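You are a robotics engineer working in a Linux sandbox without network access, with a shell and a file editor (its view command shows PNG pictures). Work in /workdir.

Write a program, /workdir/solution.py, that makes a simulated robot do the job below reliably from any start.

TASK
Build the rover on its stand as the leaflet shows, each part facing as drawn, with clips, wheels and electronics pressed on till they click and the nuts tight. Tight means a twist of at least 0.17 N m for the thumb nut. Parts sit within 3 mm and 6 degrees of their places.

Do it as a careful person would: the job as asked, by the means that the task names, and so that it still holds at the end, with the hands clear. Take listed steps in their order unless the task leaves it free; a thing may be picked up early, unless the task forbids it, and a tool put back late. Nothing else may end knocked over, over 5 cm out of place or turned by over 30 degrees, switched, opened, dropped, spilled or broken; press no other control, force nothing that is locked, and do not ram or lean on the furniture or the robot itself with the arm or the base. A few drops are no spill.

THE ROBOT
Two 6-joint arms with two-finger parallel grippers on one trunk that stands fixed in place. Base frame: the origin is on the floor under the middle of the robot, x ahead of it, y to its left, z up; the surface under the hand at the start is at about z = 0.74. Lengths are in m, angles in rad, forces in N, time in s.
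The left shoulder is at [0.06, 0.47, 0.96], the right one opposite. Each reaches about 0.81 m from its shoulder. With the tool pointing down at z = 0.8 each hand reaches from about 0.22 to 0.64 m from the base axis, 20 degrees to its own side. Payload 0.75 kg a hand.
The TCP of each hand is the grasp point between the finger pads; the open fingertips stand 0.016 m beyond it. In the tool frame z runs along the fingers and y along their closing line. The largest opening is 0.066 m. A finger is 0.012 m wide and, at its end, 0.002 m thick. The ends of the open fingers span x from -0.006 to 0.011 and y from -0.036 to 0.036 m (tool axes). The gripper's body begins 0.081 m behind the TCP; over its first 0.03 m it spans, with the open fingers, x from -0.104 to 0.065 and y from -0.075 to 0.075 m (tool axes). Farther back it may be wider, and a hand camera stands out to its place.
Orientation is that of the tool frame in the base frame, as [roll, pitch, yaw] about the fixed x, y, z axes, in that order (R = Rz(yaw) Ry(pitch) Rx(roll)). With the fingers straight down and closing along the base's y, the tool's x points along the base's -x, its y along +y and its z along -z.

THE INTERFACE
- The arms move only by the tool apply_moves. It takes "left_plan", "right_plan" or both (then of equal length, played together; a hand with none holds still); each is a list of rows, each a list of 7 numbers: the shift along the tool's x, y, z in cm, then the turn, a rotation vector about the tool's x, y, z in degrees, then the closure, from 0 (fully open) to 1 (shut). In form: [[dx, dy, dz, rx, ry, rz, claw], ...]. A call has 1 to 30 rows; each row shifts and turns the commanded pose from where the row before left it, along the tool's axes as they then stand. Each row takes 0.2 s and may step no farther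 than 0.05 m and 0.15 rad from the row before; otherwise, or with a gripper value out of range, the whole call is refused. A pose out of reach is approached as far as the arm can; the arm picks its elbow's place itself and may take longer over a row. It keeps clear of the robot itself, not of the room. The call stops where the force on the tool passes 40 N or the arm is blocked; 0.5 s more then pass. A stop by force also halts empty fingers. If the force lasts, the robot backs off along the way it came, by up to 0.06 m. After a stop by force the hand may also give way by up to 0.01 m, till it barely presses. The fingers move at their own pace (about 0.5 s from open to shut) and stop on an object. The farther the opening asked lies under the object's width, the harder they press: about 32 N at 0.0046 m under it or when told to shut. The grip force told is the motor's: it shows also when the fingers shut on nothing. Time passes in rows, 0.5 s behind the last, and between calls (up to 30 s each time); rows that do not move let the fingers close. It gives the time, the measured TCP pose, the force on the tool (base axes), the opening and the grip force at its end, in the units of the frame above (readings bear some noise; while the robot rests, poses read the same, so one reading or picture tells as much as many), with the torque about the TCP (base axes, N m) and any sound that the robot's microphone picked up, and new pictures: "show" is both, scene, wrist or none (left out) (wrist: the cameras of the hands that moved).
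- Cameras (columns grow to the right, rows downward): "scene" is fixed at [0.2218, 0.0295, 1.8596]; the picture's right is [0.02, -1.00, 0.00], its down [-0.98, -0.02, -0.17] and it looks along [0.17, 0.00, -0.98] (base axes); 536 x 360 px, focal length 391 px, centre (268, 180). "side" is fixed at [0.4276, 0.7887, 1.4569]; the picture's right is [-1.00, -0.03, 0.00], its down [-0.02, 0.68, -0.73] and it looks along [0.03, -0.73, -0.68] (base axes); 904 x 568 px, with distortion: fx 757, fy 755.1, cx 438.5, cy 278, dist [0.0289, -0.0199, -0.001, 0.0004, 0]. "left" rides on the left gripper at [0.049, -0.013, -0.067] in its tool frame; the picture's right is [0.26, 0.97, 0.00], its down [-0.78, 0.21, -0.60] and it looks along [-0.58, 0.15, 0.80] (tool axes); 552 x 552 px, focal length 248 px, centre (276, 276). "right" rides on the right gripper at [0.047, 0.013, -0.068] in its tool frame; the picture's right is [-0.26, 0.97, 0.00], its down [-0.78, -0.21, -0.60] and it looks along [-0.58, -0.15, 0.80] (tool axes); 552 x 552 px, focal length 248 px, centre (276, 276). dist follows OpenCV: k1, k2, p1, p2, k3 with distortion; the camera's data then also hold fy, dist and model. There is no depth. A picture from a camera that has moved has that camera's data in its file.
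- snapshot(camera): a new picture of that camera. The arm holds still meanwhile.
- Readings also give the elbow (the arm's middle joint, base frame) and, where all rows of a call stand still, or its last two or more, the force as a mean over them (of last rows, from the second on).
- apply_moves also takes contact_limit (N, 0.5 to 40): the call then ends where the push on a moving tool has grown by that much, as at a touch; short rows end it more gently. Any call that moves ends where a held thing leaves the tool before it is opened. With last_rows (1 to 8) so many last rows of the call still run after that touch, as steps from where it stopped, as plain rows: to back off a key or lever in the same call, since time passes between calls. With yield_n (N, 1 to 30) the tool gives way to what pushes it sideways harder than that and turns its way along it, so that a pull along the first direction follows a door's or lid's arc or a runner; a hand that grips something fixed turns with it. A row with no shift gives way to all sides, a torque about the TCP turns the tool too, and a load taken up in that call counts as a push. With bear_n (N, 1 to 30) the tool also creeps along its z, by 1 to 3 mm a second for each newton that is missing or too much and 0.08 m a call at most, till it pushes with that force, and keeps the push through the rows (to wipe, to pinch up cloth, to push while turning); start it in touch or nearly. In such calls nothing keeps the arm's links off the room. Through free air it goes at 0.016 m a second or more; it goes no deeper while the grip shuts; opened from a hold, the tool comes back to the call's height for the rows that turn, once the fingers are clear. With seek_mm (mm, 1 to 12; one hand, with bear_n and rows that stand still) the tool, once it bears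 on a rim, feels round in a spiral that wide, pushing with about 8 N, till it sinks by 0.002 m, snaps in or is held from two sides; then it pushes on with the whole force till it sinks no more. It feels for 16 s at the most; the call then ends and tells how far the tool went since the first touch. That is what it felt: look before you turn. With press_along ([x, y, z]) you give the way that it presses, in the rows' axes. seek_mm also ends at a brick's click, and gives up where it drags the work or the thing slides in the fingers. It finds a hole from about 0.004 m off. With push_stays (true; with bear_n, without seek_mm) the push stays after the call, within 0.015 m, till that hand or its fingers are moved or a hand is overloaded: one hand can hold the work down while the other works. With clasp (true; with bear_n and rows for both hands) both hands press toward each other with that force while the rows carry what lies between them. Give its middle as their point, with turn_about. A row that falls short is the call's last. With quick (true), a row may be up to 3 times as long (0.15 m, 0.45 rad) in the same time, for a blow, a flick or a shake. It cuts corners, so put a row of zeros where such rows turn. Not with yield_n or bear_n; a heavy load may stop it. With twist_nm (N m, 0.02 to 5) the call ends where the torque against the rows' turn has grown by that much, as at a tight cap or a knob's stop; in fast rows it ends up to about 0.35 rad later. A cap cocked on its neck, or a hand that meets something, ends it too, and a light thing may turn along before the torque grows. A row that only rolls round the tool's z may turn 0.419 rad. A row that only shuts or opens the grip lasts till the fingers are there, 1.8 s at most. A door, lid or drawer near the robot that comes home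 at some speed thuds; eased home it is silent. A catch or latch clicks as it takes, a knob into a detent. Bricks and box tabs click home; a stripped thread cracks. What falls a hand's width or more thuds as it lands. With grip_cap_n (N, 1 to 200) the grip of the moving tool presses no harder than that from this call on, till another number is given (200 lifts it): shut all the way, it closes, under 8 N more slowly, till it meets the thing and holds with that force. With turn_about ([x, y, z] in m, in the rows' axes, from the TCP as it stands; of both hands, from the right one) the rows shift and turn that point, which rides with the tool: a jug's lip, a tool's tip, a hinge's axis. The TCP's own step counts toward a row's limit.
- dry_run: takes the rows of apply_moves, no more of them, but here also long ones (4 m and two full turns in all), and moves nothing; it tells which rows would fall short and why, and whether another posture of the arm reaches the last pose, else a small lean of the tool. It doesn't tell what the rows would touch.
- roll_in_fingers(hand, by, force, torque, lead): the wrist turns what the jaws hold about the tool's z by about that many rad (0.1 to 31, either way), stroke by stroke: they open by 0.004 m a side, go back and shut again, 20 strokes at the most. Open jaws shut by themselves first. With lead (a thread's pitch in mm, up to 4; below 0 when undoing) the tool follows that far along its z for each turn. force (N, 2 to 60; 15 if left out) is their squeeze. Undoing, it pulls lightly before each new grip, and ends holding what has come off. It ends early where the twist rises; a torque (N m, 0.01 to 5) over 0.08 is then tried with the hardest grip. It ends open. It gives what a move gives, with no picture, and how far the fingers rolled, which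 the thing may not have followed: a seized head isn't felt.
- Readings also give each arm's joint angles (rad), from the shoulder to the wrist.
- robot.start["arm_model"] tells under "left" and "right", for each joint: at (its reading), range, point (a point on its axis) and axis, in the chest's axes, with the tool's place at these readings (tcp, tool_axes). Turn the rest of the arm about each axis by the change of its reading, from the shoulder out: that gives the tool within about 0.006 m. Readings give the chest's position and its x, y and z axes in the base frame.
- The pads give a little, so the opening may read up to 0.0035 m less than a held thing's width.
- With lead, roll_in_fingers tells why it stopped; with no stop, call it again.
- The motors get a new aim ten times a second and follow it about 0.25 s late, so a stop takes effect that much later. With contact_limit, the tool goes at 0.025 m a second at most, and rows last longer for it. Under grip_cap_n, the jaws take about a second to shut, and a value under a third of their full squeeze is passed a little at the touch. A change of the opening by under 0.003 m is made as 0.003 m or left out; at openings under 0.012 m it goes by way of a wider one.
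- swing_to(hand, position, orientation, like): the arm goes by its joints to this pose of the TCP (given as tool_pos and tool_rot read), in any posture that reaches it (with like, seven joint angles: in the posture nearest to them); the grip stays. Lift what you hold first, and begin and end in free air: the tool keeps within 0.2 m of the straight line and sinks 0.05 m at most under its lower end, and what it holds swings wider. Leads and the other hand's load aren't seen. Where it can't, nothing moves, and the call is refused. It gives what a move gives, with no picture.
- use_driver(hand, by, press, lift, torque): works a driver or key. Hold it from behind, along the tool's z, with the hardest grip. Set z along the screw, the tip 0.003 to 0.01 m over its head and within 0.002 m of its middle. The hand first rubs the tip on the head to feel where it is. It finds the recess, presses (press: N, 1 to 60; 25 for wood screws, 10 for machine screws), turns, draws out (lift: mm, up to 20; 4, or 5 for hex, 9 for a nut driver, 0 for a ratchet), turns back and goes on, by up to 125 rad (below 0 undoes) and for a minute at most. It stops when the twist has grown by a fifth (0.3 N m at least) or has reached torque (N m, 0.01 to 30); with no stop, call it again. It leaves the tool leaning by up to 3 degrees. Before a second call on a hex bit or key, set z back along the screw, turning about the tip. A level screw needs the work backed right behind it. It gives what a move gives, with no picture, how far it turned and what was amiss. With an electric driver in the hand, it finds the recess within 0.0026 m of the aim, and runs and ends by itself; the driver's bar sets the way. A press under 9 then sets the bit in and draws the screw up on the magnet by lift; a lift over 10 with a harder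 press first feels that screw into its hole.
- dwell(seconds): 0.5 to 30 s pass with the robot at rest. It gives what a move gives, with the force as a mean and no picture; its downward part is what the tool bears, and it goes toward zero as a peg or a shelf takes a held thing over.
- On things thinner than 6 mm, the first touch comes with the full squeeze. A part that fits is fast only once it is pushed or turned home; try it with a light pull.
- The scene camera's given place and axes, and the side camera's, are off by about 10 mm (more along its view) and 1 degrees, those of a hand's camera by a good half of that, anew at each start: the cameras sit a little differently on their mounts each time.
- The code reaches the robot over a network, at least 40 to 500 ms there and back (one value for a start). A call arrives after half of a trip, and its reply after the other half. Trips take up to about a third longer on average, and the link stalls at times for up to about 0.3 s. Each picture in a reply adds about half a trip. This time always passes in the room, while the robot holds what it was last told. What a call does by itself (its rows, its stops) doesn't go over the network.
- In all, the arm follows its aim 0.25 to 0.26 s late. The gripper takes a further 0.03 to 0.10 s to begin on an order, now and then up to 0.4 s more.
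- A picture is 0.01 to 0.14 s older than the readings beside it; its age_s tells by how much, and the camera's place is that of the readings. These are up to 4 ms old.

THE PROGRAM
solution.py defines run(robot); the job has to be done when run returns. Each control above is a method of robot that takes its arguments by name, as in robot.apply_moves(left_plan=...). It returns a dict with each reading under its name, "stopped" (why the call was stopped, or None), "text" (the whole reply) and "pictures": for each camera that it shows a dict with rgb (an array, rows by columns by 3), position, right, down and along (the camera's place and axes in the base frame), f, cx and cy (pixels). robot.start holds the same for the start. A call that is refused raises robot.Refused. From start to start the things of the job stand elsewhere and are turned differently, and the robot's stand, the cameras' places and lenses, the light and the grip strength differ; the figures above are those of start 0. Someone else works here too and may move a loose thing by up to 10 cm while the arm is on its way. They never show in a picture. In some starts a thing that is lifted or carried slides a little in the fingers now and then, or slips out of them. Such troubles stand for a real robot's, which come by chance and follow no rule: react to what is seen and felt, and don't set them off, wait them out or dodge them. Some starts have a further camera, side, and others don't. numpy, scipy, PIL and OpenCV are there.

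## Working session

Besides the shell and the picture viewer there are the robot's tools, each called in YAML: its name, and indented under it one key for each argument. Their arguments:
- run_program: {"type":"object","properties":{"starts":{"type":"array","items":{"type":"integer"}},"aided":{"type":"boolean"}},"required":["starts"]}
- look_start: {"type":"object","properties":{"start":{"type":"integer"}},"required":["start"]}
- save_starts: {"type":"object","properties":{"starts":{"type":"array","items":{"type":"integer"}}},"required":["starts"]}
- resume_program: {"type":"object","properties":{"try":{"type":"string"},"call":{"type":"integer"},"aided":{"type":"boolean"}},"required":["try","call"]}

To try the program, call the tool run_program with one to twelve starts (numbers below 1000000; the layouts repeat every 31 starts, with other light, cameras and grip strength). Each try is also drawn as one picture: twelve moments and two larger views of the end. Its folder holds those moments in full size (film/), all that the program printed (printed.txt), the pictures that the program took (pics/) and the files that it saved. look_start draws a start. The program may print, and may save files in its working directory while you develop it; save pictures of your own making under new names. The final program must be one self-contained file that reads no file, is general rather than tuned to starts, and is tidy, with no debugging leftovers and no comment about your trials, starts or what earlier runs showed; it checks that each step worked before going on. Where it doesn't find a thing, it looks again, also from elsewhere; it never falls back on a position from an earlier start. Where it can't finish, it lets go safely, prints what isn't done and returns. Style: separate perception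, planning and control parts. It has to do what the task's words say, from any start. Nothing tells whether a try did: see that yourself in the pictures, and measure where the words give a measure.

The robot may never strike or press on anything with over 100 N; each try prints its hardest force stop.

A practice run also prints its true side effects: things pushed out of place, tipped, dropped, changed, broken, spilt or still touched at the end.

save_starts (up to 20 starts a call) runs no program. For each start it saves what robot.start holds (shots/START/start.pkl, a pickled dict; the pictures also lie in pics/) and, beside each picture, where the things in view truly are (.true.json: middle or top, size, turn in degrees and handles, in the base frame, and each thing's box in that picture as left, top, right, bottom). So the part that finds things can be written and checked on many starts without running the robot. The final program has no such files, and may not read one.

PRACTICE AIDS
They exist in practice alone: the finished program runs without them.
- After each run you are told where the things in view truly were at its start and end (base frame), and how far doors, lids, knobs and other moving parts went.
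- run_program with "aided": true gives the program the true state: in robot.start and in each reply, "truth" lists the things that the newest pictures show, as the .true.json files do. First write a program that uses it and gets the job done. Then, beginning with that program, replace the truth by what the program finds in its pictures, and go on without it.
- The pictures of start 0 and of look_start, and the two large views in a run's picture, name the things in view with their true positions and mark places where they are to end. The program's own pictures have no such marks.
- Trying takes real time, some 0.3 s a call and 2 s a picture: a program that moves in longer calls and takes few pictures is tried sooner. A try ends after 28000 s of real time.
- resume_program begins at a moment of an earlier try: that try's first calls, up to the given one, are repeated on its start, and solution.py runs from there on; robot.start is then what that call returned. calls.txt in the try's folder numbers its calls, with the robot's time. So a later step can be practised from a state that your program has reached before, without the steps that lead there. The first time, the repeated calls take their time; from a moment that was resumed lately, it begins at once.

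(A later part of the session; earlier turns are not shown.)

```bash
cd /workdir && cat src/i_handling.py
```

```text
class Fitting:
    """A held part on its way into a seat."""

    def __init__(self, visit, host):
        self.arm, self.load, self.seat, self.host = visit.arm, visit.arm.held, visit.stop.seat, host
        self.within = inv(host.T) @ self.load.kind.nearest(host.T @ self.seat.T, visit.T @ self.load.T)
        self.way = host.T[:3, :3] @ self.seat.way
        self.tips, self.planned = apply(inv(self.within) @ self.seat.T, self.seat.tips), visit.T

    def tip(self):
        """The middle of the points that touch first, in the tool's frame."""
        return apply(self.load.T, self.tips.mean(0))

    def aim(self, short, aside=0, turn=0.0):
        """The tool's pose with the part so far short of home, shifted aside and turned about its way."""
        home = self.host.T @ self.within
        return pose(aside - self.way * short) @ spin(turn * self.way, apply(home, self.tips.mean(0))) @ home @ inv(self.load.T)

    def onward(self, start, distance):
        """The tool's pose, turned as at a start, with the tips so much farther along their way than they are now."""
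        return pose(apply(self.arm.tool(), self.tip()) + self.way * distance - apply(start, self.tip())) @ start

    def push(self, force):
        return force * self.host.T[:3, :3] @ (self.seat.way + self.seat.lean)

    def strayed(self):
        """Whether the part has shifted so much in the fingers that the hand would leave its planned way."""
        miss = gap(self.planned @ pose(PAD), self.aim(0) @ pose(PAD))
        return norm(miss[:3]) > 9 or norm(miss[3:]) > 12 * DEG

    def misses(self):
        return apply(self.host.T @ self.within, self.tips) - apply(self.arm.tool() @ self.load.T, self.tips)

    def short(self):
        """How far the hindmost tip is from home."""
        return (self.misses() @ self.way).max()

    def aside(self):
        miss = self.misses().mean(0)
        return self.way * (self.way @ miss) - miss


class Handler(Station):
    """Takes parts up and puts them down or into their seats."""

    def pinpoint(self, picture, part):
        """Makes sure that a part is where the map has it, or finds it close by."""
        poses = [spin(angle * DEG * EZ, part.middle()) @ part.T for angle in (0, -12, 12)]
        others = [other for other in self.world.parts if other is not part]
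        results = []
        for T in [part.T] + [T for _, T in match_poses(picture, part.shape, poses, 12, others)[:2]]:
            trial = Part(part.kind, T)
            fit = Fit([(picture, trial)], [Finder.tie(trial)], others).run(6, 400)
            results.append((fit.quality(trial)[0] + 0.05 * (T is part.T), trial.T))
        quality, T = max(results, key=lambda entry: entry[0])
        shift = np.abs(apply(T, part.shape.corners) - apply(part.kind.nearest(part.T, T), part.shape.corners)).max()
        note("pinpoint", part.kind.name, round(quality, 2), round(shift, 1))  #D
        if quality < 0.35:
            part.absences = 9
            raise Trouble(f"the {part.kind.name} is not where it was")
        if shift > 2.5:
            self.world.moved(part, T)

    def close_on(self, visit, part, narrowest, widest):
        """Brings the open fingers around a part and shuts them. They have to stop between two openings."""
        arm, grip = visit.arm, inv(part.T) @ visit.T
        arm.set_opening(visit.grasp.opening)
        self.go(arm, straight(arm.chain, visit.T, 40 * EZ)[-1], still=2, show="wrist")
        picture = arm.picture()
        self.pinpoint(picture, part)
        self.world.observe(picture, part, True)
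        note_look(self, arm, picture, part)  #D
        arm.close_in(part.T @ grip, PAD, -EZ, [16], show="wrist")
        self.look(arm, part)
        arm.reach_in(part.T @ grip, [10, 4, 0])
        arm.set_opening(0, show="wrist")
        if not narrowest < arm.opening < widest:
            arm.failures.append(arm.tool())
            arm.set_opening(visit.grasp.opening)
            arm.glide(pose(visit.stop.out) @ arm.tool())
            part.absences = 9
            raise Trouble(f"the {part.kind.name} is not properly between the fingers")

    def lift(self, visit, part, grip):
        """Makes a pinched part the hand's load and raises it, after drawing it out from under the rover if need be."""
        arm = visit.arm
        self.world.remove(part)
        arm.held = Load(part.kind, inv(arm.tool()) @ part.T, grip, arm.opening + 1)
        arm.held.refused = visit.grasp.cost >= CARRY_ONLY
        arm.held.settle(arm.picture(), self.world.parts)
        rover = Room([other.solid() for other in self.world.parts if other.seat or other.kind is STAND])
        if part.seat is None and Router(arm.chain, arm.bodies()[1:], rover).headroom(arm.tool(), 0 * EZ) < 3:
            arm.glide(pose(self.router(arm).sidestep(arm.tool())) @ arm.tool())
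        arm.glide(pose(1.2 * visit.stop.out) @ arm.tool(), show="wrist")
        self.look(arm)

    def take(self, visit, part):
        grasp = visit.grasp
        square = inv(part.T) @ part.kind.nearest(part.T, visit.T @ inv(grasp.T)) @ grasp.T
        widest = max(width for _, axis, width, _ in part.kind.pinches if abs(axis @ grasp.T[:3, 1]) > 0.9 and width < grasp.opening)
        self.close_on(visit, part, grasp.width - 5.5, widest + 2.5)
        self.lift(visit, part, square)

    def fetch(self, visit, part):
        """Catches a part however it lies, and lays it down where the hands get at it well."""
        grip = inv(part.T) @ visit.T
        self.close_on(visit, part, 2.5, OPENING)
        self.lift(visit, part, grip)
        self.unload(visit.arm)

    def let_go(self, arm, opening, seat=None, levels=None):
        """Opens the fingers and lifts the hand. Returns the part that it leaves."""
        arm.relax()
        part = Part(arm.held.kind, arm.tool() @ arm.held.T, seat, levels)
        arm.set_opening(opening)
        arm.held = None
        self.world.parts.append(part)
        arm.glide(pose(35 * EZ) @ arm.tool(), show="wrist")
        return part

    def park(self, visit):
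        arm = visit.arm
        goal = arm.held.kind.nearest(visit.stop.T, visit.T @ arm.held.T)
        self.go(arm, straight(arm.chain, goal @ inv(arm.held.T), 18 * EZ)[-1], still=2, show="wrist")
        self.look(arm)
        arm.close_in(goal @ inv(arm.held.T), PAD, -EZ, [6])
        arm.glide(pose(-2 * EZ) @ goal @ inv(arm.held.T))
        part = self.let_go(arm, visit.grasp.opening)
        part.T = part.kind.settled(part.T)
        picture = arm.picture()
        self.pinpoint(picture, part)
        self.world.observe(picture, part, True)
        note_look(self, arm, picture, part)  #D

    def rehearse(self, visit):
        """Looks at a host with the empty hand, from where a large load will hide it."""
        arm, seat = visit.arm, visit.stop.seat
        arm.set_opening(visit.grasp.opening)
        self.go(arm, straight(arm.chain, visit.T, (seat.depth + 8) * EZ)[-1], still=2, show="wrist")
        self.look(arm, self.world.of(seat.host)[0], True)

    def unload(self, arm):
        """Lays a load down as it hangs in the fingers, and looks how it came to lie."""
        T = plan_unloading(self.world, arm)
        if T is None:
            raise Trouble(f"there is no room to lay the {arm.held.kind.name} down")
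        self.go(arm, arm.chain.solve(pose(20 * EZ) @ T))
        arm.close_in(T, PAD, -EZ, [10, 4, 0])
        part = self.let_go(arm, arm.opening + 12)
        self.world.remove(part)
        self.search_around(part.middle())

    def enter(self, fitting, aside, turn):
        """Nears a seat and feels whether the held part goes in."""
        arm, depth, way = fitting.arm, fitting.seat.depth, fitting.way
        arm.close_in(fitting.aim(depth, aside, turn), fitting.tip(), way, [11, 7], show="wrist")
        self.look(arm, fitting.host)
        self.check_pose(fitting)
        arm.close_in(fitting.aim(depth, aside, turn), fitting.tip(), way, [4.5, 2])
        note("before", fitting.misses().mean(0), gap(arm.tool(), fitting.aim(depth))[3:] / DEG)  #D
        if fitting.seat.fix == "squeeze":
            arm.glide(fitting.aim(depth - 3, aside, turn), step=1.5, push=fitting.push(1.5), show="wrist")
        else:
            arm.glide(fitting.aim(depth - 7, aside, turn), step=2.5, show="wrist")
        self.look(arm, fitting.host)
        note("probe", aside, round(turn / DEG, 1), fitting.misses().mean(0), fitting.misses() @ way, arm.force)  #D
        return fitting.short() < depth - (1.2 if fitting.seat.fix == "squeeze" else 2.3)

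    @staticmethod
    def check_pose(fitting):
        if fitting.strayed():
            raise Trouble(f"the {fitting.seat.kind.name} has shifted in the fingers")

    def slide(self, fitting):
        """Moves a part that has entered its seat on, as far as it goes without force. Returns whether that is home.

        A wheel goes by short steps and a light push, as a long step that is held up would tip the rover.
        """
        arm, seat, start = fitting.arm, fitting.seat, fitting.aim(0)
        end = seat.slack - 2 if seat.fix == "screw" else 1.5 if seat.fix == "squeeze" else 0
        stride, push = (3, fitting.push(1.5)) if seat.fix == "squeeze" else (12, None)
        while fitting.short() > end + 1 and norm(fitting.aside()) < 4.5 and not arm.clicked():
            short = fitting.short()
            arm.glide(fitting.onward(start, min(stride, short - end + 3)), step=stride / 4, push=push, show="wrist")
            self.look(arm, fitting.host)
            note("advance", fitting.misses().mean(0), fitting.misses() @ fitting.way, arm.force)  #D
            if fitting.short() > short - stride / 6:
                break
        return fitting.short() < seat.slack

    def press(self, fitting):
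        """Pushes harder and harder till the part clicks or something gives way."""
        arm, seat = fitting.arm, fitting.seat
        arm.aim, rest, start = arm.reading, arm.posture(), apply(arm.tool(), PAD)
        for force in (6, 9, 12, 16, 20, 25):
            if arm.clicked() or norm(apply(arm.tool(), PAD) - start) > seat.slack + 2:
                break
            arm.follow([rest], 2, push=fitting.push(force))
            note("push", force, arm.force, apply(arm.tool(), PAD) - start)  #D

    def back_out(self, fitting):
        """Draws the held part straight out of its seat."""
        arm = fitting.arm
        arm.glide(pose(fitting.way * min(fitting.short() - fitting.seat.depth - 16, 0)) @ arm.tool(), show="wrist")

    def insert(self, fitting):
        """Brings a held part home in its seat, trying places around the likeliest one."""
        arm, seat, presses = fitting.arm, fitting.seat, 0
        for aside, turn in search_pattern(fitting.way, norm(np.ptp(fitting.tips, axis=0)), 1.5 if seat.kind is WHEEL else 0.9):
            if self.enter(fitting, aside, turn) and self.slide(fitting):
                if seat.fix != "click":
                    return
                self.press(fitting)
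                presses += 1
            if seat.fix in ("click", "squeeze") and arm.clicked():
                return
            if presses == 2:
                break
            self.back_out(fitting)
            self.look(arm, fitting.host, True)
        arm.held.refused = True
        arm.failures.append(fitting.planned)
        raise Trouble(f"the {seat.kind.name} does not go home in its seat")

    def misfit(self, part, pictures):
        """How well pictures show a part near its seat, its pose, and how far off that is as a share of what is allowed."""
        host, others = self.world.of(part.seat.host)[0], [other for other in self.world.parts if other is not part]
        home, results = part.kind.nearest(host.T @ part.seat.T, part.T), []
        for T, reach, favour in ((home, 3, 0.05), (part.T, 8, 0)):
            trial = Part(part.kind, T)
            fit = Fit([(picture, trial) for picture in pictures], [Tie(trial, reach / 2, reach * 0.6 * DEG)], others).run(reach, 400)
            results.append((fit.quality(trial)[0] + favour, trial.T))
        quality, T = max(results, key=lambda entry: entry[0])
        miss = gap(home, part.kind.nearest(T, home))
        note("misfit", part.kind.name, len(pictures), round(quality, 2), miss * [1, 1, 1, 57, 57, 57])  #D
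        return quality, T, max(norm(miss[:3]) / 3, norm(miss[3:]) / (6 * DEG))

    def confirm(self, arm, part, caught):
        """Makes sure that a part that was let go sits in its seat; in doubt it looks from two more sides.

        caught: whether it was heard or felt to take hold, so that only clear pictures can tell otherwise.
        """
        host = self.world.of(part.seat.host)[0]
        pictures = [self.look(arm, host, True)[0]]
        quality, T, share = self.misfit(part, pictures)
        if quality < 0.42 or share > 0.7:
            outward = unit((part.middle() - arm.chain.shoulder) * [1, 1, 0])
            for side in SIDES:
                picture = self.view(arm, part.middle(), 140, unit(0.5 * outward + 0.6 * side * np.cross(EZ, outward) - EZ))
                if picture:
                    self.world.observe(picture, host, True)
                    note_look(self, arm, picture, host)  #D
                    pictures.append(picture)
            quality, T, share = self.misfit(part, pictures)
        if quality < (0.15 if caught else 0.33):
            self.world.remove(part)
            self.search_around(part.middle())
            raise Trouble(f"the {part.kind.name} is not in its seat")
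        if share > (1.6 if caught else 1) and quality > 0.33:
            part.levels = [T]
            self.world.moved(part, T)
            raise Trouble(f"the {part.kind.name} sits askew")

    def mount(self, visit):
        arm, seat, host = visit.arm, visit.stop.seat, self.world.of(visit.stop.seat.host)[0]
        fitting, arm.sounds = Fitting(visit, host), ""
        self.check_pose(fitting)
        self.go(arm, straight(arm.chain, fitting.aim(seat.depth + 12), 10 * EZ)[-1], still=2, show="wrist")
        self.look(arm, host, True)
        self.check_pose(fitting)
        try:
            self.insert(fitting)
        except Trouble:
            if arm.gripping() and not arm.clicked():
                arm.relax()
                self.back_out(fitting)
                raise
        note("seated", fitting.misses().mean(0))  #D
        part = self.let_go(arm, visit.grasp.opening, seat, [host.T @ seat.T])
        if seat.fix in ("screw", "squeeze"):
            self.look(arm, host, True)
        else:
            self.confirm(arm, part, arm.clicked())
            part.fast = seat.fix == "drop" or arm.clicked()

    def overhang(self, arm, wheel):
        """How much farther than usual a wheel, which may droop, stands out on its shaft."""
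        host, others = self.world.of(CHASSIS)[0], [other for other in self.world.parts if other is not wheel]
        picture, results = self.look(arm, host)[0], []
        home = host.T @ wheel.seat.T
        for out, droop in ((2, 0), (6, 0), (10, 0), (6, 16), (10, 12), (10, 24)):
            trial = Part(WHEEL, home @ pose(out * EX, rot(droop * DEG * EY)))
            fit = Fit([(picture, trial)], [Tie(trial, 3, 6 * DEG)], others).run(8, 400)
            results.append((fit.quality(trial)[0], apply(inv(home) @ trial.T, WHEEL.body.corners)[:, 0].max() - 17))
        quality, overhang = max(results)
        note("overhang", round(quality, 2), round(overhang, 1))  #D
        if quality < 0.35:
            self.confirm(arm, wheel, False)
            raise Trouble("the wheel is hard to make out")
        return max(overhang, 0)

    def squeeze(self, wheel):
        """Presses a wheel home by pinching it together with its motor, which leaves the rover at rest."""
        host = self.world.of(wheel.seat.host)[0]
        home = Part(WHEEL, host.T @ wheel.seat.T)
        visits = plan_pinch(self.arms, home, self.world.obstacles(), WHEEL_AND_MOTOR)[1]
        if not visits:
            raise Trouble("no hand can press the wheel on")
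        arm, grip = visits[0].arm, inv(host.T) @ visits[0].T
        arm.set_opening(OPENING)
        self.go(arm, straight(arm.chain, host.T @ grip, 45 * EZ)[-1], still=2, show="wrist")
        outward = pose(self.overhang(arm, wheel) * home.T[:3, 0])
        arm.close_in(outward @ host.T @ grip, PAD, -EZ, [40, 28, 17], show="wrist")
        self.look(arm, host)
        arm.reach_in(host.T @ grip, [16, 10, 4, 0])
        note("at squeeze", apply(host.T @ grip, PAD) - apply(arm.tool(), PAD), arm.hand, round(angle_between(grip[:3, 2], -EZ) / DEG))  #D
        arm.sounds = ""
        arm.set_opening(0)
        note("squeezed", apply(host.T @ grip, PAD) - apply(arm.tool(), PAD), arm.opening)  #D
        clicked, flush = arm.clicked(), 47 < arm.opening < 50
        arm.set_opening(OPENING)
        arm.glide(pose(45 * EZ) @ arm.tool(), show="wrist")
        self.confirm(arm, wheel, clicked)
        if not clicked and not flush:
            raise Trouble("the wheel does not click")
        wheel.fast = True

    def regrip(self, arm, nut, height, path):
        """Takes the open fingers along a path over a nut on its post, and shuts them on it at the end."""
        arm.glide(*(pose((height + 11) * EZ) @ nut.T @ tool for tool in path), step=5, turn=0.15, show="wrist")
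        self.look(arm, nut)
        arm.reach_in(pose(height * EZ) @ nut.T @ path[-1], [8, 5, 2.5, 0] if arm.lost else [4, 0])
        arm.set_opening(0)
        if abs(arm.opening - 22.6) > 2.5:
            raise Trouble("the thumb nut is not properly between the fingers")

    def screw(self, nut):
        """Turns a nut down its post till the twist rises, tightens it, and feels once more that it holds."""
        arm, stroke = plan_stroke(self.world, self.arms, nut)
        if arm is None:
            raise Trouble("no hand can turn the thumb nut")
        arm.set_opening(32)
        self.go(arm, straight(arm.chain, nut.T @ stroke[0], 25 * EZ)[-1], still=2, show="wrist")
        self.look(arm, nut, True)
        arm.close_in(nut.T @ stroke[0], PAD, -EZ, [19])
        stage, at = 0, 0
        while stage < 3:
            if nut.turned > 1.6 * THREAD_TURN:
                raise Trouble("the thumb nut does not get tight")
            height = max(THREAD_TURN - nut.turned, 0) * THREAD_LEAD + (nut.levels[0] - nut.T)[2, 3] - 0.5
            self.regrip(arm, nut, height, stroke[at::-1])
            poses = pose((height - 1) * EZ) @ nut.T @ stroke[1:]
            stalled = arm.wind(poses[:5], TIGHT_TWIST) if stage == 1 else arm.wind(poses, SEATED_TWIST)
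            at = int(np.argmin([norm(gap(nut.T @ tool, arm.tool())[3:]) for tool in stroke]))
            nut.turned += at * STROKE_STEP
            stage = stage + 1 if stage == 1 or stalled and nut.turned > 0.8 * THREAD_TURN else 0
            note("turn", round(nut.turned, 1), stalled, stage, at, apply(pose(height * EZ) @ nut.T @ stroke[at], PAD) - apply(arm.tool(), PAD), round(arm.opening, 1), [(t['yaw'], t['centre'][2]) for t in arm.reply.get('truth', []) if 'nut' in t['name'] and norm(t['centre'][:2] - nut.T[:2, 3] / 1000) < 0.02])  #D
            arm.set_opening(32)
        arm.glide(pose(30 * EZ) @ arm.tool(), show="wrist")
        self.look(arm, nut)
        self.confirm(arm, nut, True)
        nut.fast = True
```

```bash
cd /workdir && cat src/j_build.py src/h_job.py
```

```text
class Builder(Handler):
    """Works through the leaflet."""

    def __init__(self, robot):
        super().__init__(robot)
        self.seats = [seat for step in assembly_steps() for seat in step]
        self.clearings, self.searches, self.prepared, self.retired = collections.Counter(), 0, False, False

    def host_pose(self, kind):
        """Where a host is, or where it will be."""
        seated = [part for part in self.world.of(kind) if not part.loose()]
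        seat = next((seat for seat in self.seats if seat.kind is kind), None)
        return seated[0].T if seated else self.host_pose(seat.host) @ seat.T

    def goals(self, seats):
        return [Stop(self.host_pose(seat.host), seat) for seat in seats]

    def filled(self, seat):
        return any(part.seat is seat and part.fast for part in self.world.parts)

    def open_seats(self, kind):
        return [seat for seat in self.seats if seat.kind is kind and not self.filled(seat)]

    def holder(self):
        return next((arm for arm in self.arms if arm.held), None)

    def put_aside(self, part, keep_out=(), depth=0):
        """Moves a part to a free place from which it can later go to its seat."""
        goals = self.goals(self.open_seats(part.kind))
        _, visits = plan_transfers(self.world, self.arms, part, goals, aside=True, keep_out=keep_out)
        if not visits:
            self.rescue(part, depth)
            raise Trouble(f"there was no way to put the {part.kind.name} aside")
        if self.make_way(part, visits[:2], keep_out, depth + 1):
            self.take(visits[0], part)
            self.park(visits[1])

    def rescue(self, part, depth=0):
        """Looks closely at a part for which there is no plan; if it is still there, fetches it to a better place."""
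        self.search_around(part.middle(), part)
        visits = plan_fetch(self.world, self.arms, part) if part in self.world.parts and part.loose() else []
        if visits and self.make_way(part, visits, (), depth + 1):
            self.fetch(visits[0], part)

    def make_way(self, part, visits, keep_out=(), depth=0):
        """True if nothing is in the way of the visits; otherwise it puts one thing aside."""
        blockers = [blocker for visit in visits for blocker in visit.blockers if blocker is not part]
        if blockers and depth > 2:
            raise Trouble("too many things are in the way")
        if blockers:
            self.put_aside(blockers[0], [*keep_out, *(thing for visit in visits for thing in visit.space(part.kind))], depth)
        return not blockers

    def endangered(self, part):
        """Whether a loose part lies where the rover is to be, or where it will be out of the hands' reach in its turn."""
        kinds, stand = [seat.kind for seat in self.seats], self.world.of(STAND)[0]
        earlier = self.seats[:kinds.index(part.kind)]
        if not earlier or norm(part.middle() - stand.middle()) > 260:
            return False
        if clearance(part.solid(), Thing(rover_shadow(len(earlier) >= kinds.index(WHEEL)), stand.T)) < 8:
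            return True
        fixed = [thing for thing in self.world.obstacles() if thing.part is None or not thing.part.loose()]
        rover = [Thing(seat.kind.body, self.host_pose(seat.host) @ seat.T) for seat in earlier if not self.filled(seat)]
        return plan_pinch(self.arms, part, fixed + rover)[0] >= plan_pinch(self.arms, part, fixed)[0] + 4

    def clear_stand(self):
        """True if no loose part is endangered by the rover; otherwise it puts one aside, in four tries at most."""
        for part in self.world.parts:
            if part.loose() and self.clearings[part] < 4:
                self.clearings[part] += 1
                if self.endangered(part):
                    self.put_aside(part)
                    return False
                self.clearings[part] = 4
        return True

    def choose(self, seat):
        """The part that is easiest to bring to a seat, and the visits for that. One that sits there amiss comes first."""
        if not self.candidates(seat):
            self.take_stock([seat.kind])
        best, goals = (np.inf, [], None), self.goals([seat])
        for part in sorted(self.candidates(seat), key=lambda part: part.middle()[1] * np.sign(seat.T[0, 3])):
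            if best[0] > 2 * Transfers.TRANSFER:
                best = min(best, (*plan_transfers(self.world, self.arms, part, goals), part), key=lambda entry: entry[0])
        if not best[1]:
            for part in self.candidates(seat):
                self.rescue(part)
            raise Trouble(f"no {seat.kind.name} could be brought to its seat")
        return best[2], best[1]

    def candidates(self, seat):
        parts = self.world.of(seat.kind)
        return [part for part in parts if part.seat is seat] or [part for part in parts if part.loose()]

    def put(self, visit):
        if visit.stop.seat:
            self.mount(visit)
        else:
            self.park(visit)

    def go_on_with(self, arm, seat):
        """Finds a new way for a part that is still in a hand."""
        load, due = arm.held, arm.held.kind is seat.kind
        goals = self.goals([seat] if due else self.open_seats(load.kind))
        visits = []
        if not load.absences and not arm.slipped():
            visits = plan_transfers(self.world, self.arms, load, goals, arm, load.refused or not due)[1]
        if visits and not visits[0].blockers:
            self.put(visits[0])
        else:
            self.unload(arm)

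    def advance(self, seat):
        """Makes one transfer toward filling a seat."""
        if self.holder():
            return self.go_on_with(self.holder(), seat)
        self.update_map()
        for part in self.world.parts:
            if part.seat is seat and seat.fix in ("screw", "squeeze"):
                return self.screw(part) if seat.fix == "screw" else self.squeeze(part)
        if self.clear_stand():
            part, visits = self.choose(seat)
            if self.make_way(part, visits):
                if visits[1].stop.seat and part.kind in (CHASSIS, DECK) and part.loose():
                    self.rehearse(visits[1])
                self.take(visits[0], part)
                self.put(visits[1])

    def recover(self):
        """Gets the empty hands clear after a trouble, and looks for a part that has left the fingers."""
        for arm in self.arms:
            if arm.lost:
                arm.relax()
            if arm.held:
                arm.set_opening(0)
            dropped = arm.held is not None and not arm.gripping()
            if dropped:
                arm.held = None
            if arm.held is None and arm.closure == 1:
                arm.set_opening(arm.opening + 10)
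                arm.glide(pose(30 * EZ) @ arm.tool())
                arm.set_opening(max(arm.opening, 35))
            if dropped:
                self.search_around(apply(arm.tool(), PAD))

    def persist(self, step, done, patience):
        """Repeats a step till it has done its work, recovering from so many troubles. Returns whether it has."""
        troubled = False
        for _ in range(patience + 20):
            if done() or patience < 0:
                break
            try:
                if troubled:
                    self.recover()
                troubled = False
                step()
            except (Trouble, self.robot.Refused) as trouble:
                print(f"Trouble: {trouble}")
                note("TROUBLE", trouble)  #D
                troubled, patience = True, patience - 1
            if not troubled: checkpoint(self)  #D
        return done()

    def fill(self, seat):
        return self.persist(lambda: self.advance(seat), lambda: self.filled(seat), 8)

    def prepare(self):
        """Calibrates the arms and maps the table. A nut may lie hidden under the deck till that is taken away."""
        if not self.world.sightings:
            self.searches += 1
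            self.get_bearings(self.searches % 2 == 0)
        self.take_stock([*KIT, PEG_PLATE, SOCKET_BLOCK], (0, 1))
        self.take_stock(set(KIT) - {NUT}, (2,))
        self.prepared = True

    def retire(self):
        """Lays down what a hand still holds, and takes both hands away from the table."""
        self.recover()
        if self.holder():
            self.unload(self.holder())
        for arm in self.arms:
            self.go(arm, arm.home)
        self.retired = True

    def work(self):
        """Builds the rover as far as it can, and tells what is not done."""
        if self.persist(self.prepare, lambda: self.prepared, 3):
            all(self.fill(seat) for seat in self.seats)
        self.persist(self.retire, lambda: self.retired, 2)
        undone = [seat.kind.name for seat in self.seats if not self.filled(seat)]
        print("Not done: " + ", ".join(undone) if undone else "The rover is built.")


def run(robot):
    Builder(robot).work()


# ======================================================================================
# The job
# ======================================================================================

class Station:
    """Both arms and their map: looking and getting about."""

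    def __init__(self, robot):
        self.robot = robot
        self.arms = [Arm(robot, hand) for hand in HANDS]
        self.world = World([arm.calibration for arm in self.arms])

    def router(self, arm):
        return Router(arm.chain, arm.bodies(), Room(self.world.obstacles()))

    def go(self, arm, q, **options):
        """Takes an arm to a posture by a free way, after sending the other one home."""
        for other in self.arms:
            if other is not arm and np.abs(other.posture() - other.home).max() > 0.2 and q is not arm.home:
                self.go(other, other.home)
        legs = self.router(arm).route(arm.posture(), q)
        if legs is None:
            raise Trouble("no free way")
        if not arm.travel(legs, **options):
            raise Trouble("the arm was stopped on its way")

    def view(self, arm, target, distance, direction=-EZ, roll=None):
        """A picture of a point from about that far and that direction, or None if there is no such place."""
        router = self.router(arm)
        for q in viewpoints(arm.chain, arm.calibration.mount(), target, distance, direction, arm.posture(), roll)[:60]:
            if router.margin([q], 25) >= 25:
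                self.go(arm, q, still=2, show="wrist")
                return arm.picture()
        return None

    def look(self, arm, focus=None, thorough=False):
        """Updates what the hand holds and where the arm is from a new picture. Returns it and the parts' qualities."""
        picture = arm.picture()
        if arm.held:
            arm.held.absences = (arm.held.absences + 1) * (arm.held.follow(picture, self.world.parts) < 0.22)
            if arm.held.absences: note_look(self, arm, picture, focus); note("LOAD UNSEEN")  #D
            if arm.slipped() or arm.held.absences > 1:
                raise Trouble(f"the {arm.held.kind.name} has slipped")
        qualities = self.world.observe(picture, focus, thorough)
        note_look(self, arm, picture, focus)  #D
        return picture, qualities

    def overview(self, by_hand):
        """Pictures of the whole table, from the fixed cameras or from high up with the hands' ones."""
        if by_hand:
            views = [self.view(arm, np.array([520, 0, TABLE_Z]), 480, unit(0.45 * EX - EZ)) for arm in self.arms]
            return [picture for picture in views if picture]
        for arm in self.arms:
            arm.swing(arm.home)
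        cameras = [name for name in ("scene", "side") if name in self.robot.start["pictures"]]
        return [Picture(self.robot.snapshot(camera=name)["pictures"][name]) for name in cameras]

    def get_bearings(self, by_hand):
        """Finds the leaflet and the stand, and calibrates both arms on the stand."""
        pictures = self.overview(by_hand)
        leaflet = self.world.of(LEAFLET)[0] if self.world.of(LEAFLET) else find_leaflet(pictures)
        stand = leaflet and find_stand(pictures, [leaflet])
        if not stand:
            raise Trouble("the leaflet and the stand are not to be seen")
        note("leaflet", leaflet.T[:3, 3], "stand", stand.T[:3, 3])  #D
        self.world.parts = [leaflet, stand]
        self.world.table = np.vstack([stand.middle(), apply(leaflet.T, [(0, -200, 0), (0, 200, 0)])])
        for arm in self.arms:
            outward = unit((stand.middle() - arm.chain.shoulder) * [1, 1, 0])
            aside = np.cross(EZ, outward)
            views = [(260, 0.3, 0, 0), (230, 0.4, 0.5, 1.3), (230, 0.4, -0.5, -1.3), (230, 1.0, 0, 0), (220, 0.7, 0, 2.6)]
            pictures = [self.view(arm, stand.middle(), distance, unit(out * outward + side * aside - EZ), roll)
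                        for distance, out, side, roll in views]
            pictures = [picture for picture in pictures if picture]
            arm.calibration.find_fingers(pictures)
            for picture in pictures:
                picture.screen()
                quality = follow_up(picture, stand, 80, [leaflet])
                note("stand view", round(quality, 2), gap(picture.T, arm.calibration.camera(picture.reading)))  #D
                if quality > 0.4:
                    self.world.register(picture, 2, [stand])
                    self.world.adjust(5)
            if sum(sighting.calibration is arm.calibration for sighting in self.world.sightings) < 2:
                self.world.sightings = []
                raise Trouble("the stand is not where it seemed to be")

    def survey(self, round_number):
        """Pictures of the whole table; later rounds look from nearer and from other sides."""
        xs, ys, distance = ((290, 450, 600, 720), (70, 270, 470), 290)
        if round_number:
            xs, ys, distance = ((270, 400, 530, 660), (30 + 40 * round_number, 220, 380, 540), 215)
        pictures = []
        for arm in self.arms[::-1]:
            side = np.sign(arm.chain.shoulder[1])
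            for row, y in enumerate(ys):
                for x in xs[::(-1) ** row]:
                    direction = unit([0.35 * bool(round_number), (0, 0.35, -0.35)[round_number] * side, -1])
                    pictures.append(self.view(arm, np.array([x, y * side, TABLE_Z]), distance, direction))
        return [picture for picture in pictures if picture]

    def missing(self):
        """How many parts and holders of each kind are not on the map, the large ones first."""
        counts = {kind: KIT.get(kind, 1) - len(self.world.of(kind)) - sum(arm.holds(kind) for arm in self.arms)
                  for kind in sorted([*KIT, *HOLDERS], key=lambda kind: -kind.shape.radius)}
        return {kind: count for kind, count in counts.items() if count > 0}

    def take_stock(self, needed, rounds=(0, 1, 2)):
        """Looks over the table till all parts of the needed kinds are on the map."""
        for round_number in rounds:
            if not set(needed) & set(self.missing()):
                return
            finder = Finder(self.world, self.survey(round_number))
            finder.tighten(reach=6)
            for kind, count in self.missing().items():
                if finder.find(kind, count) and kind in (CHASSIS, DECK, MOTOR):
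                    finder.tighten()
            finder.tighten()

    def nearest_arm(self, point):
        return min(self.arms, key=lambda arm: norm(point - arm.chain.shoulder) + 500 * bool(arm.held))

    def search_around(self, spot, doubted=None):
        """Looks around a place from several sides, and enters what is missing from the map there.

        A doubted part stays on the map only if two of the pictures show it.
        """
        arm, target = self.nearest_arm(spot), np.array([*spot[:2], TABLE_Z])
        outward = unit((target - arm.chain.shoulder) * [1, 1, 0])
        shifts = [70 * rot(a * DEG * EZ) @ outward for a in (0, 120, 240)]
        pictures = [self.view(arm, target + shift, 225, unit(0.45 * outward - shift / 200 - EZ)) for shift in shifts]
        finder = Finder(self.world, [picture for picture in pictures + [self.view(arm, target, 180)] if picture])
        finder.tighten()
        readings = [sighting.reading for sighting in self.world.sightings if sighting.part is doubted]
        if doubted and sum(picture.reading is reading for picture in finder.pictures for reading in readings) < 2:
            self.world.remove(doubted)
        for kind, count in self.missing().items():
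            finder.find(kind, count)
        finder.tighten()

    def update_map(self):
        """Finds again the parts that are not fast and that pictures no longer show in their places."""
        for part in list(self.world.parts):
            if part.kind in KIT and not part.fast and part.absences >= 3:
                self.search_around(part.middle(), part)
```

```bash
cd /workdir && cat src/f_transfer.py src/f_planning.py
```

```text
# ======================================================================================
# Planning: grasps, and chains of transfers that bring a part to its seat
# ======================================================================================

STROKE_STEP = 8 * DEG


class Grasp:
    """One way to pinch a kind of part; T is the tool's pose in the part's frame."""

    def __init__(self, T, width, cost):
        self.T, self.width, self.cost = T, width, cost
        self.opening = min(OPENING, round(width + 11))


@functools.lru_cache(maxsize=None)
def grasps_of(kind, pinches=None):
    grasps, itself = [], Thing(kind.body, np.eye(4))
    for (middle, axis, width, cost), sign, step in itertools.product(pinches or kind.pinches, SIDES, range(72)):
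        y, z = sign * np.array(axis), rot(step * 5 * DEG * np.array(axis)) @ turn_onto(EX, np.array(axis)) @ EY
        R = np.c_[np.cross(y, z), y, z]
        grasp = Grasp(pose(middle - R @ PAD, R), width, cost)
        if kind is WHEEL and z[2] > -0.6 or kind.axle is EZ and sign < 0:
            continue
        if (clearance(Thing(gripper_shape("left", grasp.opening), grasp.T), itself) > 0.6
                and clearance(Thing(gripper_shape("left", round(width)), grasp.T), itself) > -0.8):
            grasps.append(grasp)
    return grasps


class Stop:
    """A pose in which a part is taken up or put down: on the table, or in a seat on a host at a known pose.

    becomes: the stop into which a part sinks when it is let go here.
    """

    def __init__(self, T, seat=None, twists=(0,), becomes=None):
        self.T, self.seat, self.twists, self.becomes = T if seat is None else T @ seat.T, seat, twists, becomes or self
        self.way = -EZ if seat is None else T[:3, :3] @ seat.way
        self.out = -self.way * (25 if seat is None else seat.depth + 5)

    def poses(self, kind):
        """The part's poses that will do here, and their costs. Closing fingers may twist a loose part a little."""
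        poses = [spin(angle * EZ, apply(self.T, kind.shape.centre)) @ self.T @ kind.symmetries for angle in self.twists]
        return np.vstack(poses), np.repeat(np.abs(self.twists) * 15, len(kind.symmetries))


def stop_of(part):
    """The stop at which a part is now."""
    if part.seat:
        return Stop(part.T @ inv(part.seat.T), part.seat)
    return Stop(part.T, None, np.arange(-2, 3) * 7 * DEG if part.kind.axle is None else (0,))


def parking_spots(kind, obstacles, table, shoulders):
    """Roomy places on the table: some that both arms reach, and some that suit each one."""
    cell, corner = 5.0, np.array([150.0, -750.0])
    free = np.zeros((300, 150), np.uint8)

    def paint(points, value):
        cv2.fillConvexPoly(free, cv2.convexHull(np.rint((points[:, :2] - corner) / cell).astype(np.int32)), value)

    paint(table, 1)
    inside = cv2.distanceTransform(free, cv2.DIST_L2, 5) * cell
    free[:] = 1
    for thing in obstacles:
        paint(apply(thing.T, thing.shape.corners), 0)
    room = np.minimum(cv2.distanceTransform(free, cv2.DIST_L2, 5) * cell, np.where(inside > 0, inside + 25, 0))
    spots = np.moveaxis(np.mgrid[:300, :150][::-1], 0, -1) * cell + corner
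    reach = np.linalg.norm(spots[..., None, :] - np.array(shoulders)[:, :2], axis=-1)
    least = np.sort(kind.shape.high - kind.shape.low)[1] / 2 + 8
    worth = np.where(room > least, np.minimum(room - kind.shape.radius, 35), -np.inf)
    chosen = []
    for awkward, count in ((reach.max(-1) - 540, 4), (np.abs(reach[..., 0] - 430) - 60, 3), (np.abs(reach[..., 1] - 430) - 60, 3)):
        score = worth - 0.4 * np.maximum(awkward, 0) - 0.02 * np.abs(spots[..., 1])
        for _ in range(count):
            best = np.unravel_index(score.argmax(), score.shape)
            if np.isfinite(score[best]):
                chosen.append(spots[best])
                score = np.where(np.linalg.norm(spots - spots[best], axis=-1) < 45, -np.inf, score)
    return chosen


def parking_stops(kind, spots):
    stops = []
    for spot, (number, rest) in itertools.product(spots, enumerate(kind.rests)):
        for T in kind.headings(rest, 18):
            stops.append(Stop(placed(T, *spot, 0)))
            if number in kind.leans:
                stops.append(Stop(kind.grounded(stops[-1].T @ spin(kind.leans[number], kind.shape.centre)), becomes=stops[-1]))
    return stops


class Visit:
    """A hand at a stop: with which grasp, in which tool pose, and which loose parts are in its way."""

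    def __init__(self, stop, arm, grasp, T, blockers):
        self.stop, self.arm, self.grasp, self.T, self.blockers = stop, arm, grasp, T, blockers

    def space(self, kind):
        """What the hand and the part take up there."""
        return [Thing(gripper_shape(self.arm.hand, self.grasp.opening), self.T), Thing(kind.body, self.stop.T)]


class Transfers:
    """Searches for the cheapest chain of transfers, testing for collisions only what seems worth it.

    Stops come in the order: start, parking stops, goals. A hold is an arm with a grasp.
    """

    TRANSFER, BLOCKER, UNTESTED = 3.0, 7.0, 0.3

    def __init__(self, kind, holds, start, parking, goals, room, keep_out):
        self.kind, self.holds, self.room, self.keep_out = kind, holds, room, keep_out
        self.stops, self.goals = [start] + parking + goals, len(goals)
        self.becomes = np.array([self.stops.index(stop.becomes) for stop in self.stops])
        self.grips = np.array([grasp.T for _, grasp in holds])
        self.cost = [self.estimate(stop) + self.UNTESTED for stop in self.stops]
        self.edges, self.tested, self.fits = np.array([cost.min(0) for cost in self.cost]), {}, {}
        self.prices = np.array([grasp.cost for _, grasp in holds]) + self.TRANSFER

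    def estimate(self, stop):
        """The cost of each symmetry and hold at a stop, as far as reach and the table decide it."""
        poses, extra = stop.poses(self.kind)
        tools = poses[:, None] @ self.grips
        cost = np.full(tools.shape[:2], np.inf, np.float32)
        for arm in {arm for arm, _ in self.holds}:
            usable = [a is arm and (grasp.cost < CARRY_ONLY or not stop.seat) for a, grasp in self.holds]
            chosen = (tools[..., 2, 2] < -0.4) & (np.abs(tools[..., 2, 1]) < 0.3) & usable
            T = tools[chosen]
            raised = T.copy()
            raised[:, :3, 3] += stop.out + 8 * EZ
            q, above = arm.chain.solve(T), arm.chain.solve(raised)
            bulk = np.vstack([solid.corners for solid in gripper_shape(arm.hand, 30).solids[4:]])
            height = (T[:, 2, :3] @ bulk.T).min(1, initial=np.inf) + T[:, 2, 3] - TABLE_Z
            sight = unit(PAD - arm.calibration.mount()[:3, 3])
            own = (arm.chain.strain(q) + arm.chain.strain(above) / 2 + 1.5 * (1 + T[:, 2, 2]) + 10 * T[:, 2, 1] ** 2
                   + (0.2 if stop.seat is None else 0.6) * (1 - (T[:, 2, :3] @ sight) ** 2))
            for failed in arm.failures:
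                own = own + 2 * np.exp(-(((T - failed) * [1.7, 1.7, 1.7, 0.025]) ** 2).sum((1, 2)))
            cost[chosen] = np.where((height > 6) & (np.abs(q - above).max(1) < 0.8), own, np.inf)
        return cost + extra[:, None]

    def toll(self, things, least, room):
        """The cost of tight room around things, and the loose parts that touch them. At worst they may graze the stand."""
        cost, blockers = 0.0, set()
        for thing in things:
            for obstacle, distance in room.within(thing, 8):
                if distance >= least:
                    cost = max(cost, 1.5 * ((8 - distance) / 8) ** 2)
                elif obstacle.part is not None and obstacle.part.loose():
                    blockers.add(obstacle.part)
                elif obstacle.part is not None and obstacle.part.kind is STAND and distance > least - 4.5:
                    cost = max(cost, 6 + least - distance)
                else:
                    return np.inf, set()
        return cost + self.BLOCKER * len(blockers), blockers

    def test(self, number, symmetry, hold):
        stop, (arm, grasp) = self.stops[number], self.holds[hold]
        if number not in self.fits:
            parked = [Thing(self.kind.body, stop.T)] if 0 < number < len(self.stops) - self.goals else []
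            self.fits[number] = self.toll(parked, 5, self.room)
            self.cost[number] += self.fits[number][0] + self.toll(parked, 8, self.keep_out)[0]
            self.edges[number] = self.cost[number].min(0)
            return
        T, shape = stop.poses(self.kind)[0][symmetry] @ grasp.T, gripper_shape(arm.hand, grasp.opening)
        height = height_over_table(Thing(shape, T))
        cost, blockers = np.inf, set()
        if height > 0.7:
            cost, blockers = self.toll([Thing(shape, pose(rise * EZ) @ T) for rise in (0, 18, 45)], 1.0, self.room)
        self.cost[number][symmetry, hold] += cost + 0.3 * max(0.0, 3 - height) - self.UNTESTED
        self.edges[number, hold] = self.cost[number][:, hold].min()
        self.tested[number, symmetry, hold] = Visit(stop, arm, grasp, T, blockers | self.fits[number][1])

    def cheapest(self, in_hand, fewest):
        """The cost and the stop and hold of each visit of the best chain by the costs known so far."""
        reached, rounds, best = np.r_[0, np.full(len(self.stops) - 1, np.inf)], [], (np.inf, [])
        for count in range(1, 5):
            taking = reached[:, None] + self.edges[self.becomes]
            if in_hand and count == 1:
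                taking[0] = np.r_[0, np.full(len(self.holds) - 1, np.inf)]
            origin = taking.argmin(0)
            putting = taking.min(0) + self.prices + self.edges
            rounds.append((origin, putting.argmin(1)))
            reached = putting.min(1)
            stop = len(self.stops) - self.goals + reached[-self.goals:].argmin()
            if count >= fewest and reached[stop] < best[0]:
                best = (reached[stop], [])
                for origins, holds in rounds[::-1]:
                    hold = holds[stop]
                    best[1][:0] = [(self.becomes[origins[hold]], hold), (stop, hold)]
                    stop = origins[hold]
            reached[0] = reached[-self.goals:] = np.inf
            if reached.min() + self.TRANSFER > best[0]:
                break
        return best

    def search(self, in_hand=False, fewest=1):
        """The cost and the visits of the best chain. in_hand: the first hold has the part already."""
        for _ in range(2500):
            cost, chain = self.cheapest(in_hand, fewest)
            keys = [(stop, self.cost[stop][:, hold].argmin(), hold) for stop, hold in chain[in_hand:]]
            open_keys = [key for key in keys if key not in self.tested]
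            if not open_keys:
                return cost, [self.tested[key] for key in keys]
            for key in open_keys:
                self.test(*key)
        return np.inf, []


def plan_pinch(arms, part, obstacles, pinches=None):
    """The cost and the visits for pinching a part where it is, among these obstacles."""
    holds = [(arm, grasp) for arm in arms for grasp in grasps_of(part.kind, pinches)]
    stop, room = stop_of(part), Room(obstacles)
    return Transfers(part.kind, holds, stop, [], [stop], room, room).search()


def plan_fetch(world, arms, part):
    """The visits for catching a part across its middle at any heading, with the fingers clear of it till they shut."""
    spot = Part(SPOT, pose([*part.middle()[:2], max(part.middle()[2], TABLE_Z + 8)]))
    return plan_pinch(arms, spot, world.obstacles(part) + [Thing(part.body, part.T)])[1]


def plan_transfers(world, arms, part, goals, holder=None, aside=False, keep_out=()):
    """The visits that bring a part to one of the goals. holder: the arm that has it; aside: by way of the table."""
    holds = [(arm, grasp) for arm in arms for grasp in grasps_of(part.kind)]
    if holder:
        holds.insert(0, (holder, Grasp(inv(part.T), part.width, 0)))
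    obstacles, keep_out = world.obstacles(part), [*world.unsafe(), *keep_out]
    start, rooms = Stop(np.eye(4)) if holder else stop_of(part), (Room(obstacles), Room(keep_out))
    cost, visits = (np.inf, []) if aside else Transfers(part.kind, holds, start, [], goals, *rooms).search(bool(holder))
    if cost > 2 * Transfers.TRANSFER + 1:
        shoulders = [arm.chain.shoulder for arm in arms]
        spots = parking_spots(part.kind, obstacles + keep_out, world.table, shoulders)
        search = Transfers(part.kind, holds, start, parking_stops(part.kind, spots), goals, *rooms)
        cost, visits = search.search(bool(holder), 1 + aside)
        if cost > 3 * Transfers.TRANSFER + 10:
            fixed = [thing for thing in obstacles if thing.part is None or not thing.part.loose()]
            spots += parking_spots(part.kind, fixed + keep_out, world.table, shoulders)[:4]
            search = Transfers(part.kind, holds, start, parking_stops(part.kind, spots), goals, *rooms)
            cost, visits = search.search(bool(holder), 1 + aside)
    note("plan", part.kind.name, round(float(cost), 1), *[f"| {v.arm.hand[0]} w{v.grasp.width:.0f} {v.stop.T[:3, 3].round()} tilt {angle_between(v.T[:3, 2], -EZ) / DEG:.0f} {[b.kind.name for b in v.blockers] or ''}" for v in visits])  #D
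    return cost, visits


def plan_unloading(world, arm):
    """A tool pose in which a load, however it hangs in the fingers, is just over a free place; or None."""
    obstacles, tool = world.obstacles(), arm.tool()
    router = Router(arm.chain, arm.bodies(), Room(obstacles))
    spots = parking_spots(arm.held.kind, obstacles + world.unsafe(), world.table, [arm.chain.shoulder] * 2)
    for spot, yaw in itertools.product(spots, (0, 30, -30, 60, -60, 90, -90, 135, -135, 180)):
        T = spin(yaw * DEG * EZ) @ tool
        height = min(height_over_table(Thing(body.shape, T @ body.T)) for body in arm.bodies())
        T = pose([*spot - apply(T @ arm.held.T, arm.held.shape.centre)[:2], 2 - height]) @ T
        q = arm.chain.solve(np.array([T, pose(20 * EZ) @ T]))
        if arm.chain.allows(q).all() and router.margin(q, 1) >= 1:
            return T
    return None


def plan_stroke(world, arms, nut):
    """The arm and its tool's poses, a step of turning apart and in the nut's frame, for the best stroke to screw it on."""
    room, best = Room(world.obstacles(nut)), (np.inf, None, None)
    for arm, grasp in itertools.product(arms, grasps_of(NUT)):
        if grasp.T[2, 2] > -0.45 or grasp.cost:
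            continue
        tools = np.array([spin(-k * STROKE_STEP * EZ) @ pose(EZ) @ grasp.T for k in range(70)])
        q = arm.chain.solve(nut.T @ tools)
        strain = np.maximum(arm.chain.strain(q), arm.chain.strain(arm.chain.solve(pose(30 * EZ) @ nut.T @ tools)))

        @functools.lru_cache(maxsize=None)
        def clear(k, opening, rise):
            return room.around(Thing(gripper_shape(arm.hand, opening), pose(rise * EZ) @ nut.T @ tools[k]), 1.5) >= 1.5

        windows = [(5 / (j - i) ** 0.7 + strain[i:j + 1].mean() + 0.2 * strain[i:j + 1].max() + 1 + grasp.T[2, 2], i, j)
                   for i in range(45) for j in range(i + 3, i + 26) if np.abs(np.diff(q[i:j + 1], axis=0)).max() < 0.4]
        for cost, i, j in sorted(windows):
            if cost >= best[0]:
                break
            if all(clear(k % 45, 24, -1) and clear(k % 45, 32, 9) for k in range(i, j + 1)) and clear(i, 32, -1):
                best = (cost, arm, tools[i:j + 1])
    note("stroke", round(best[0], 2), best[1] and (best[1].hand, len(best[2]), round(angle_between(best[2][0][:3, 2], -EZ) / DEG)))  #D
    return best[1:]


# ======================================================================================
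# Planning: room around the hand, routes and viewpoints
# ======================================================================================

FAR = 30.0


def clearance(a, b):
    """The least distance between two things (below 0 if they overlap), or FAR if it is more."""
    to_a = inv(a.T) @ b.T
    spheres = a.shape.distances(apply(to_a, b.shape.centres)) - b.shape.radii
    near_a, near_b = (spheres < FAR).any(1), (spheres < FAR).any(0)
    if not near_a.any():
        return FAR
    least = FAR
    for shape, chosen, points in ((a.shape, near_a, apply(to_a, b.shape.probes)),
                                  (b.shape, near_b, apply(inv(to_a), a.shape.probes))):
        centres, radii = shape.centres[chosen], shape.radii[chosen, None]
        low, high = np.maximum((centres - radii).min(0), shape.low), np.minimum((centres + radii).max(0), shape.high)
        points = points[((points > low - least) & (points < high + least)).all(1)]
        if len(points):
            least = min(least, float(shape.distances(points, chosen).min()))
    return least


class Room:
    """Tells how much room moving things have among obstacles."""

    def __init__(self, obstacles):
        self.obstacles = obstacles
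        corners = [apply(thing.T, thing.shape.corners) for thing in obstacles]
        self.low, self.high = np.array([c.min(0) for c in corners]), np.array([c.max(0) for c in corners])

    def around(self, thing, enough=-np.inf):
        """The least distance to an obstacle; the search ends early once it is under enough."""
        corners = apply(thing.T, thing.shape.corners)
        apart = np.maximum(self.low - corners.max(0), corners.min(0) - self.high).max(1)
        least = FAR
        for number in np.argsort(apart):
            if apart[number] >= least or least < enough:
                break
            least = min(least, clearance(thing, self.obstacles[number]))
        return least

    def within(self, thing, distance):
        """The obstacles that are nearer than a distance, and how near."""
        corners = apply(thing.T, thing.shape.corners)
        apart = np.maximum(self.low - corners.max(0), corners.min(0) - self.high).max(1)
        pairs = [(self.obstacles[k], clearance(thing, self.obstacles[k])) for k in np.flatnonzero(apart < distance)]
        return [(obstacle, room) for obstacle, room in pairs if room < distance]


def height_over_table(thing):
    return float((thing.shape.corners @ thing.T[2, :3]).min() + thing.T[2, 3] - TABLE_Z)


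def straight(chain, T, shift, step=8.0):
    """Postures that move the tool from a pose along a line, as nearly as the joints allow."""
    shares = np.linspace(0, 1, max(2, int(np.ceil(norm(shift) / step)) + 1))
    poses = np.repeat(T[None], len(shares), 0)
    poses[:, :3, 3] += shares[:, None] * shift
    q = chain.solve(poses)
    q[:, [3, 5]] = np.unwrap(q[:, [3, 5]], axis=0)
    return np.clip(q, chain.LOW + 1e-6, chain.HIGH - 1e-6)


def sweep(start, end, step=20.0):
    """Postures on the way from one to another, about a step apart at the hand."""
    length = np.abs(end - start) @ [600, 600, 500, 150, 250, 110]
    return start + (end - start) * np.linspace(0, 1, int(length / step) + 2)[:, None]


class Router:
    """Finds free ways for a hand and what it holds. Bodies are things placed in the tool's frame."""

    RISES = (0, 45, 90, 150, 230)

    def __init__(self, chain, bodies, room):
        self.chain, self.bodies, self.room = chain, bodies, room

    def margin(self, postures, enough):
        least = FAR
        for T in self.chain.tool(np.array(postures)):
            for body in self.bodies:
                moved = Thing(body.shape, T @ body.T)
                least = min(least, height_over_table(moved), self.room.around(moved, enough))
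            if least < enough:
                break
        return least

    def headroom(self, T, shift):
        """The least room around the bodies as they shift from a pose and then rise."""
        way = [shift / 2] + [shift + rise * EZ for rise in range(0, 100, 12)]
        return min(self.room.around(Thing(body.shape, pose(step) @ T @ body.T)) for step in way for body in self.bodies)

    def sidestep(self, T):
        """The shift that takes the bodies out from under what would keep them from rising."""
        shifts = [length * rot(k * 30 * DEG * EZ) @ EX + 3 * EZ for length in (12, 24, 40, 60) for k in range(12)]
        return max(shifts, key=lambda shift: min(self.headroom(T, shift), 7) - norm(shift) / 25)

    def exits(self, q, safe):
        """Ways up from a posture that come no nearer to anything than is safe, or than it is already."""
        T, needed, ways = self.chain.tool(q), min(self.margin([q], -5) - 1.5, safe), []
        for rise in self.RISES:
            way = np.vstack([q, straight(self.chain, T, rise * EZ, 15)[1:]]) if rise else q[None]
            if rise and (np.abs(np.diff(way, axis=0)).max() > 0.6 or self.margin(way[len(ways[-1]):], needed) < needed):
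                break
            ways.append(way)
        return ways

    def route(self, start, end):
        """Legs from one posture to another, or None."""
        for (safe, wanted), folded in itertools.product(((5, 22), (5, 9), (0, 9), (-3, 4)), (False, True)):
            pairs = itertools.product(self.exits(start, safe), self.exits(end, safe))
            for up, down in sorted(pairs, key=lambda pair: len(pair[0]) + len(pair[1])):
                stops = [up[-1], down[-1]]
                if folded:
                    stops[1:1] = [np.r_[q[0], -0.55, 1.9, q[3:]] for q in stops]
                if self.margin(stops, wanted) < wanted:
                    continue
                if all(self.margin(sweep(a, b), wanted) >= wanted for a, b in zip(stops, stops[1:])):
                    return [leg for leg in [up, *zip(stops, stops[1:]), down[::-1]] if len(leg) > 1]
        return None


def search_pattern(way, span, pitch):
    """Offsets across a direction at which to feel for a seat, in widening rings, and turns for a part with a wide span."""
    R, turn = turn_onto(EZ, way), 1.6 / span if span > 40 else 0.0
    offsets = [R @ [np.sin(a), np.cos(a), 0] * ring * pitch for ring, count in enumerate((1, 6, 10))
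               for a in np.arange(count) * 2 * np.pi / count]
    offsets.sort(key=lambda offset: round(norm(offset) - 0.3 * abs(offset[2]) - 0.1 * offset[2], 1))
    centred = [(offsets[0], share * turn) for share in ((0, 0, 1, -1) if turn else (0, 0))]
    return centred + list(zip(offsets[1:], itertools.cycle((0, turn / 2, -turn / 2))))


def viewpoints(chain, mount, target, distance, direction, near, roll=None):
    """Postures, the best first, in which the camera has a point in the clear part of its picture."""
    aim = mount[:3, :3] @ unit([0, -0.38, 1])
    leans = [rot(lean * DEG * np.array([np.cos(a), np.sin(a), 0])) for lean in (0, 10, 20, 30, 42, 55)
             for a in np.arange(12 if lean else 1) * np.pi / 6]
    rolls = turns(2, np.arange(18) * np.pi / 9) @ turn_onto(aim, EZ)
    R = (turn_onto(EZ, direction) @ np.array(leans)[:, None] @ rolls).reshape(-1, 3, 3)
    poses = np.repeat(np.eye(4)[None], len(R), 0)
    poses[:, :3, :3], poses[:, :3, 3] = R, target - R @ (aim * distance + mount[:3, 3])
    q = chain.solve(poses)
    cost = chain.strain(q) + 2.5 * np.arccos(np.clip(R @ aim @ unit(direction), -1, 1))
    cost += 0.1 * np.abs(q - near).sum(1) if roll is None else 0.6 * np.abs(q[:, 5] - roll)
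    return [q[k] for k in np.argsort(cost) if np.isfinite(cost[k])]
```

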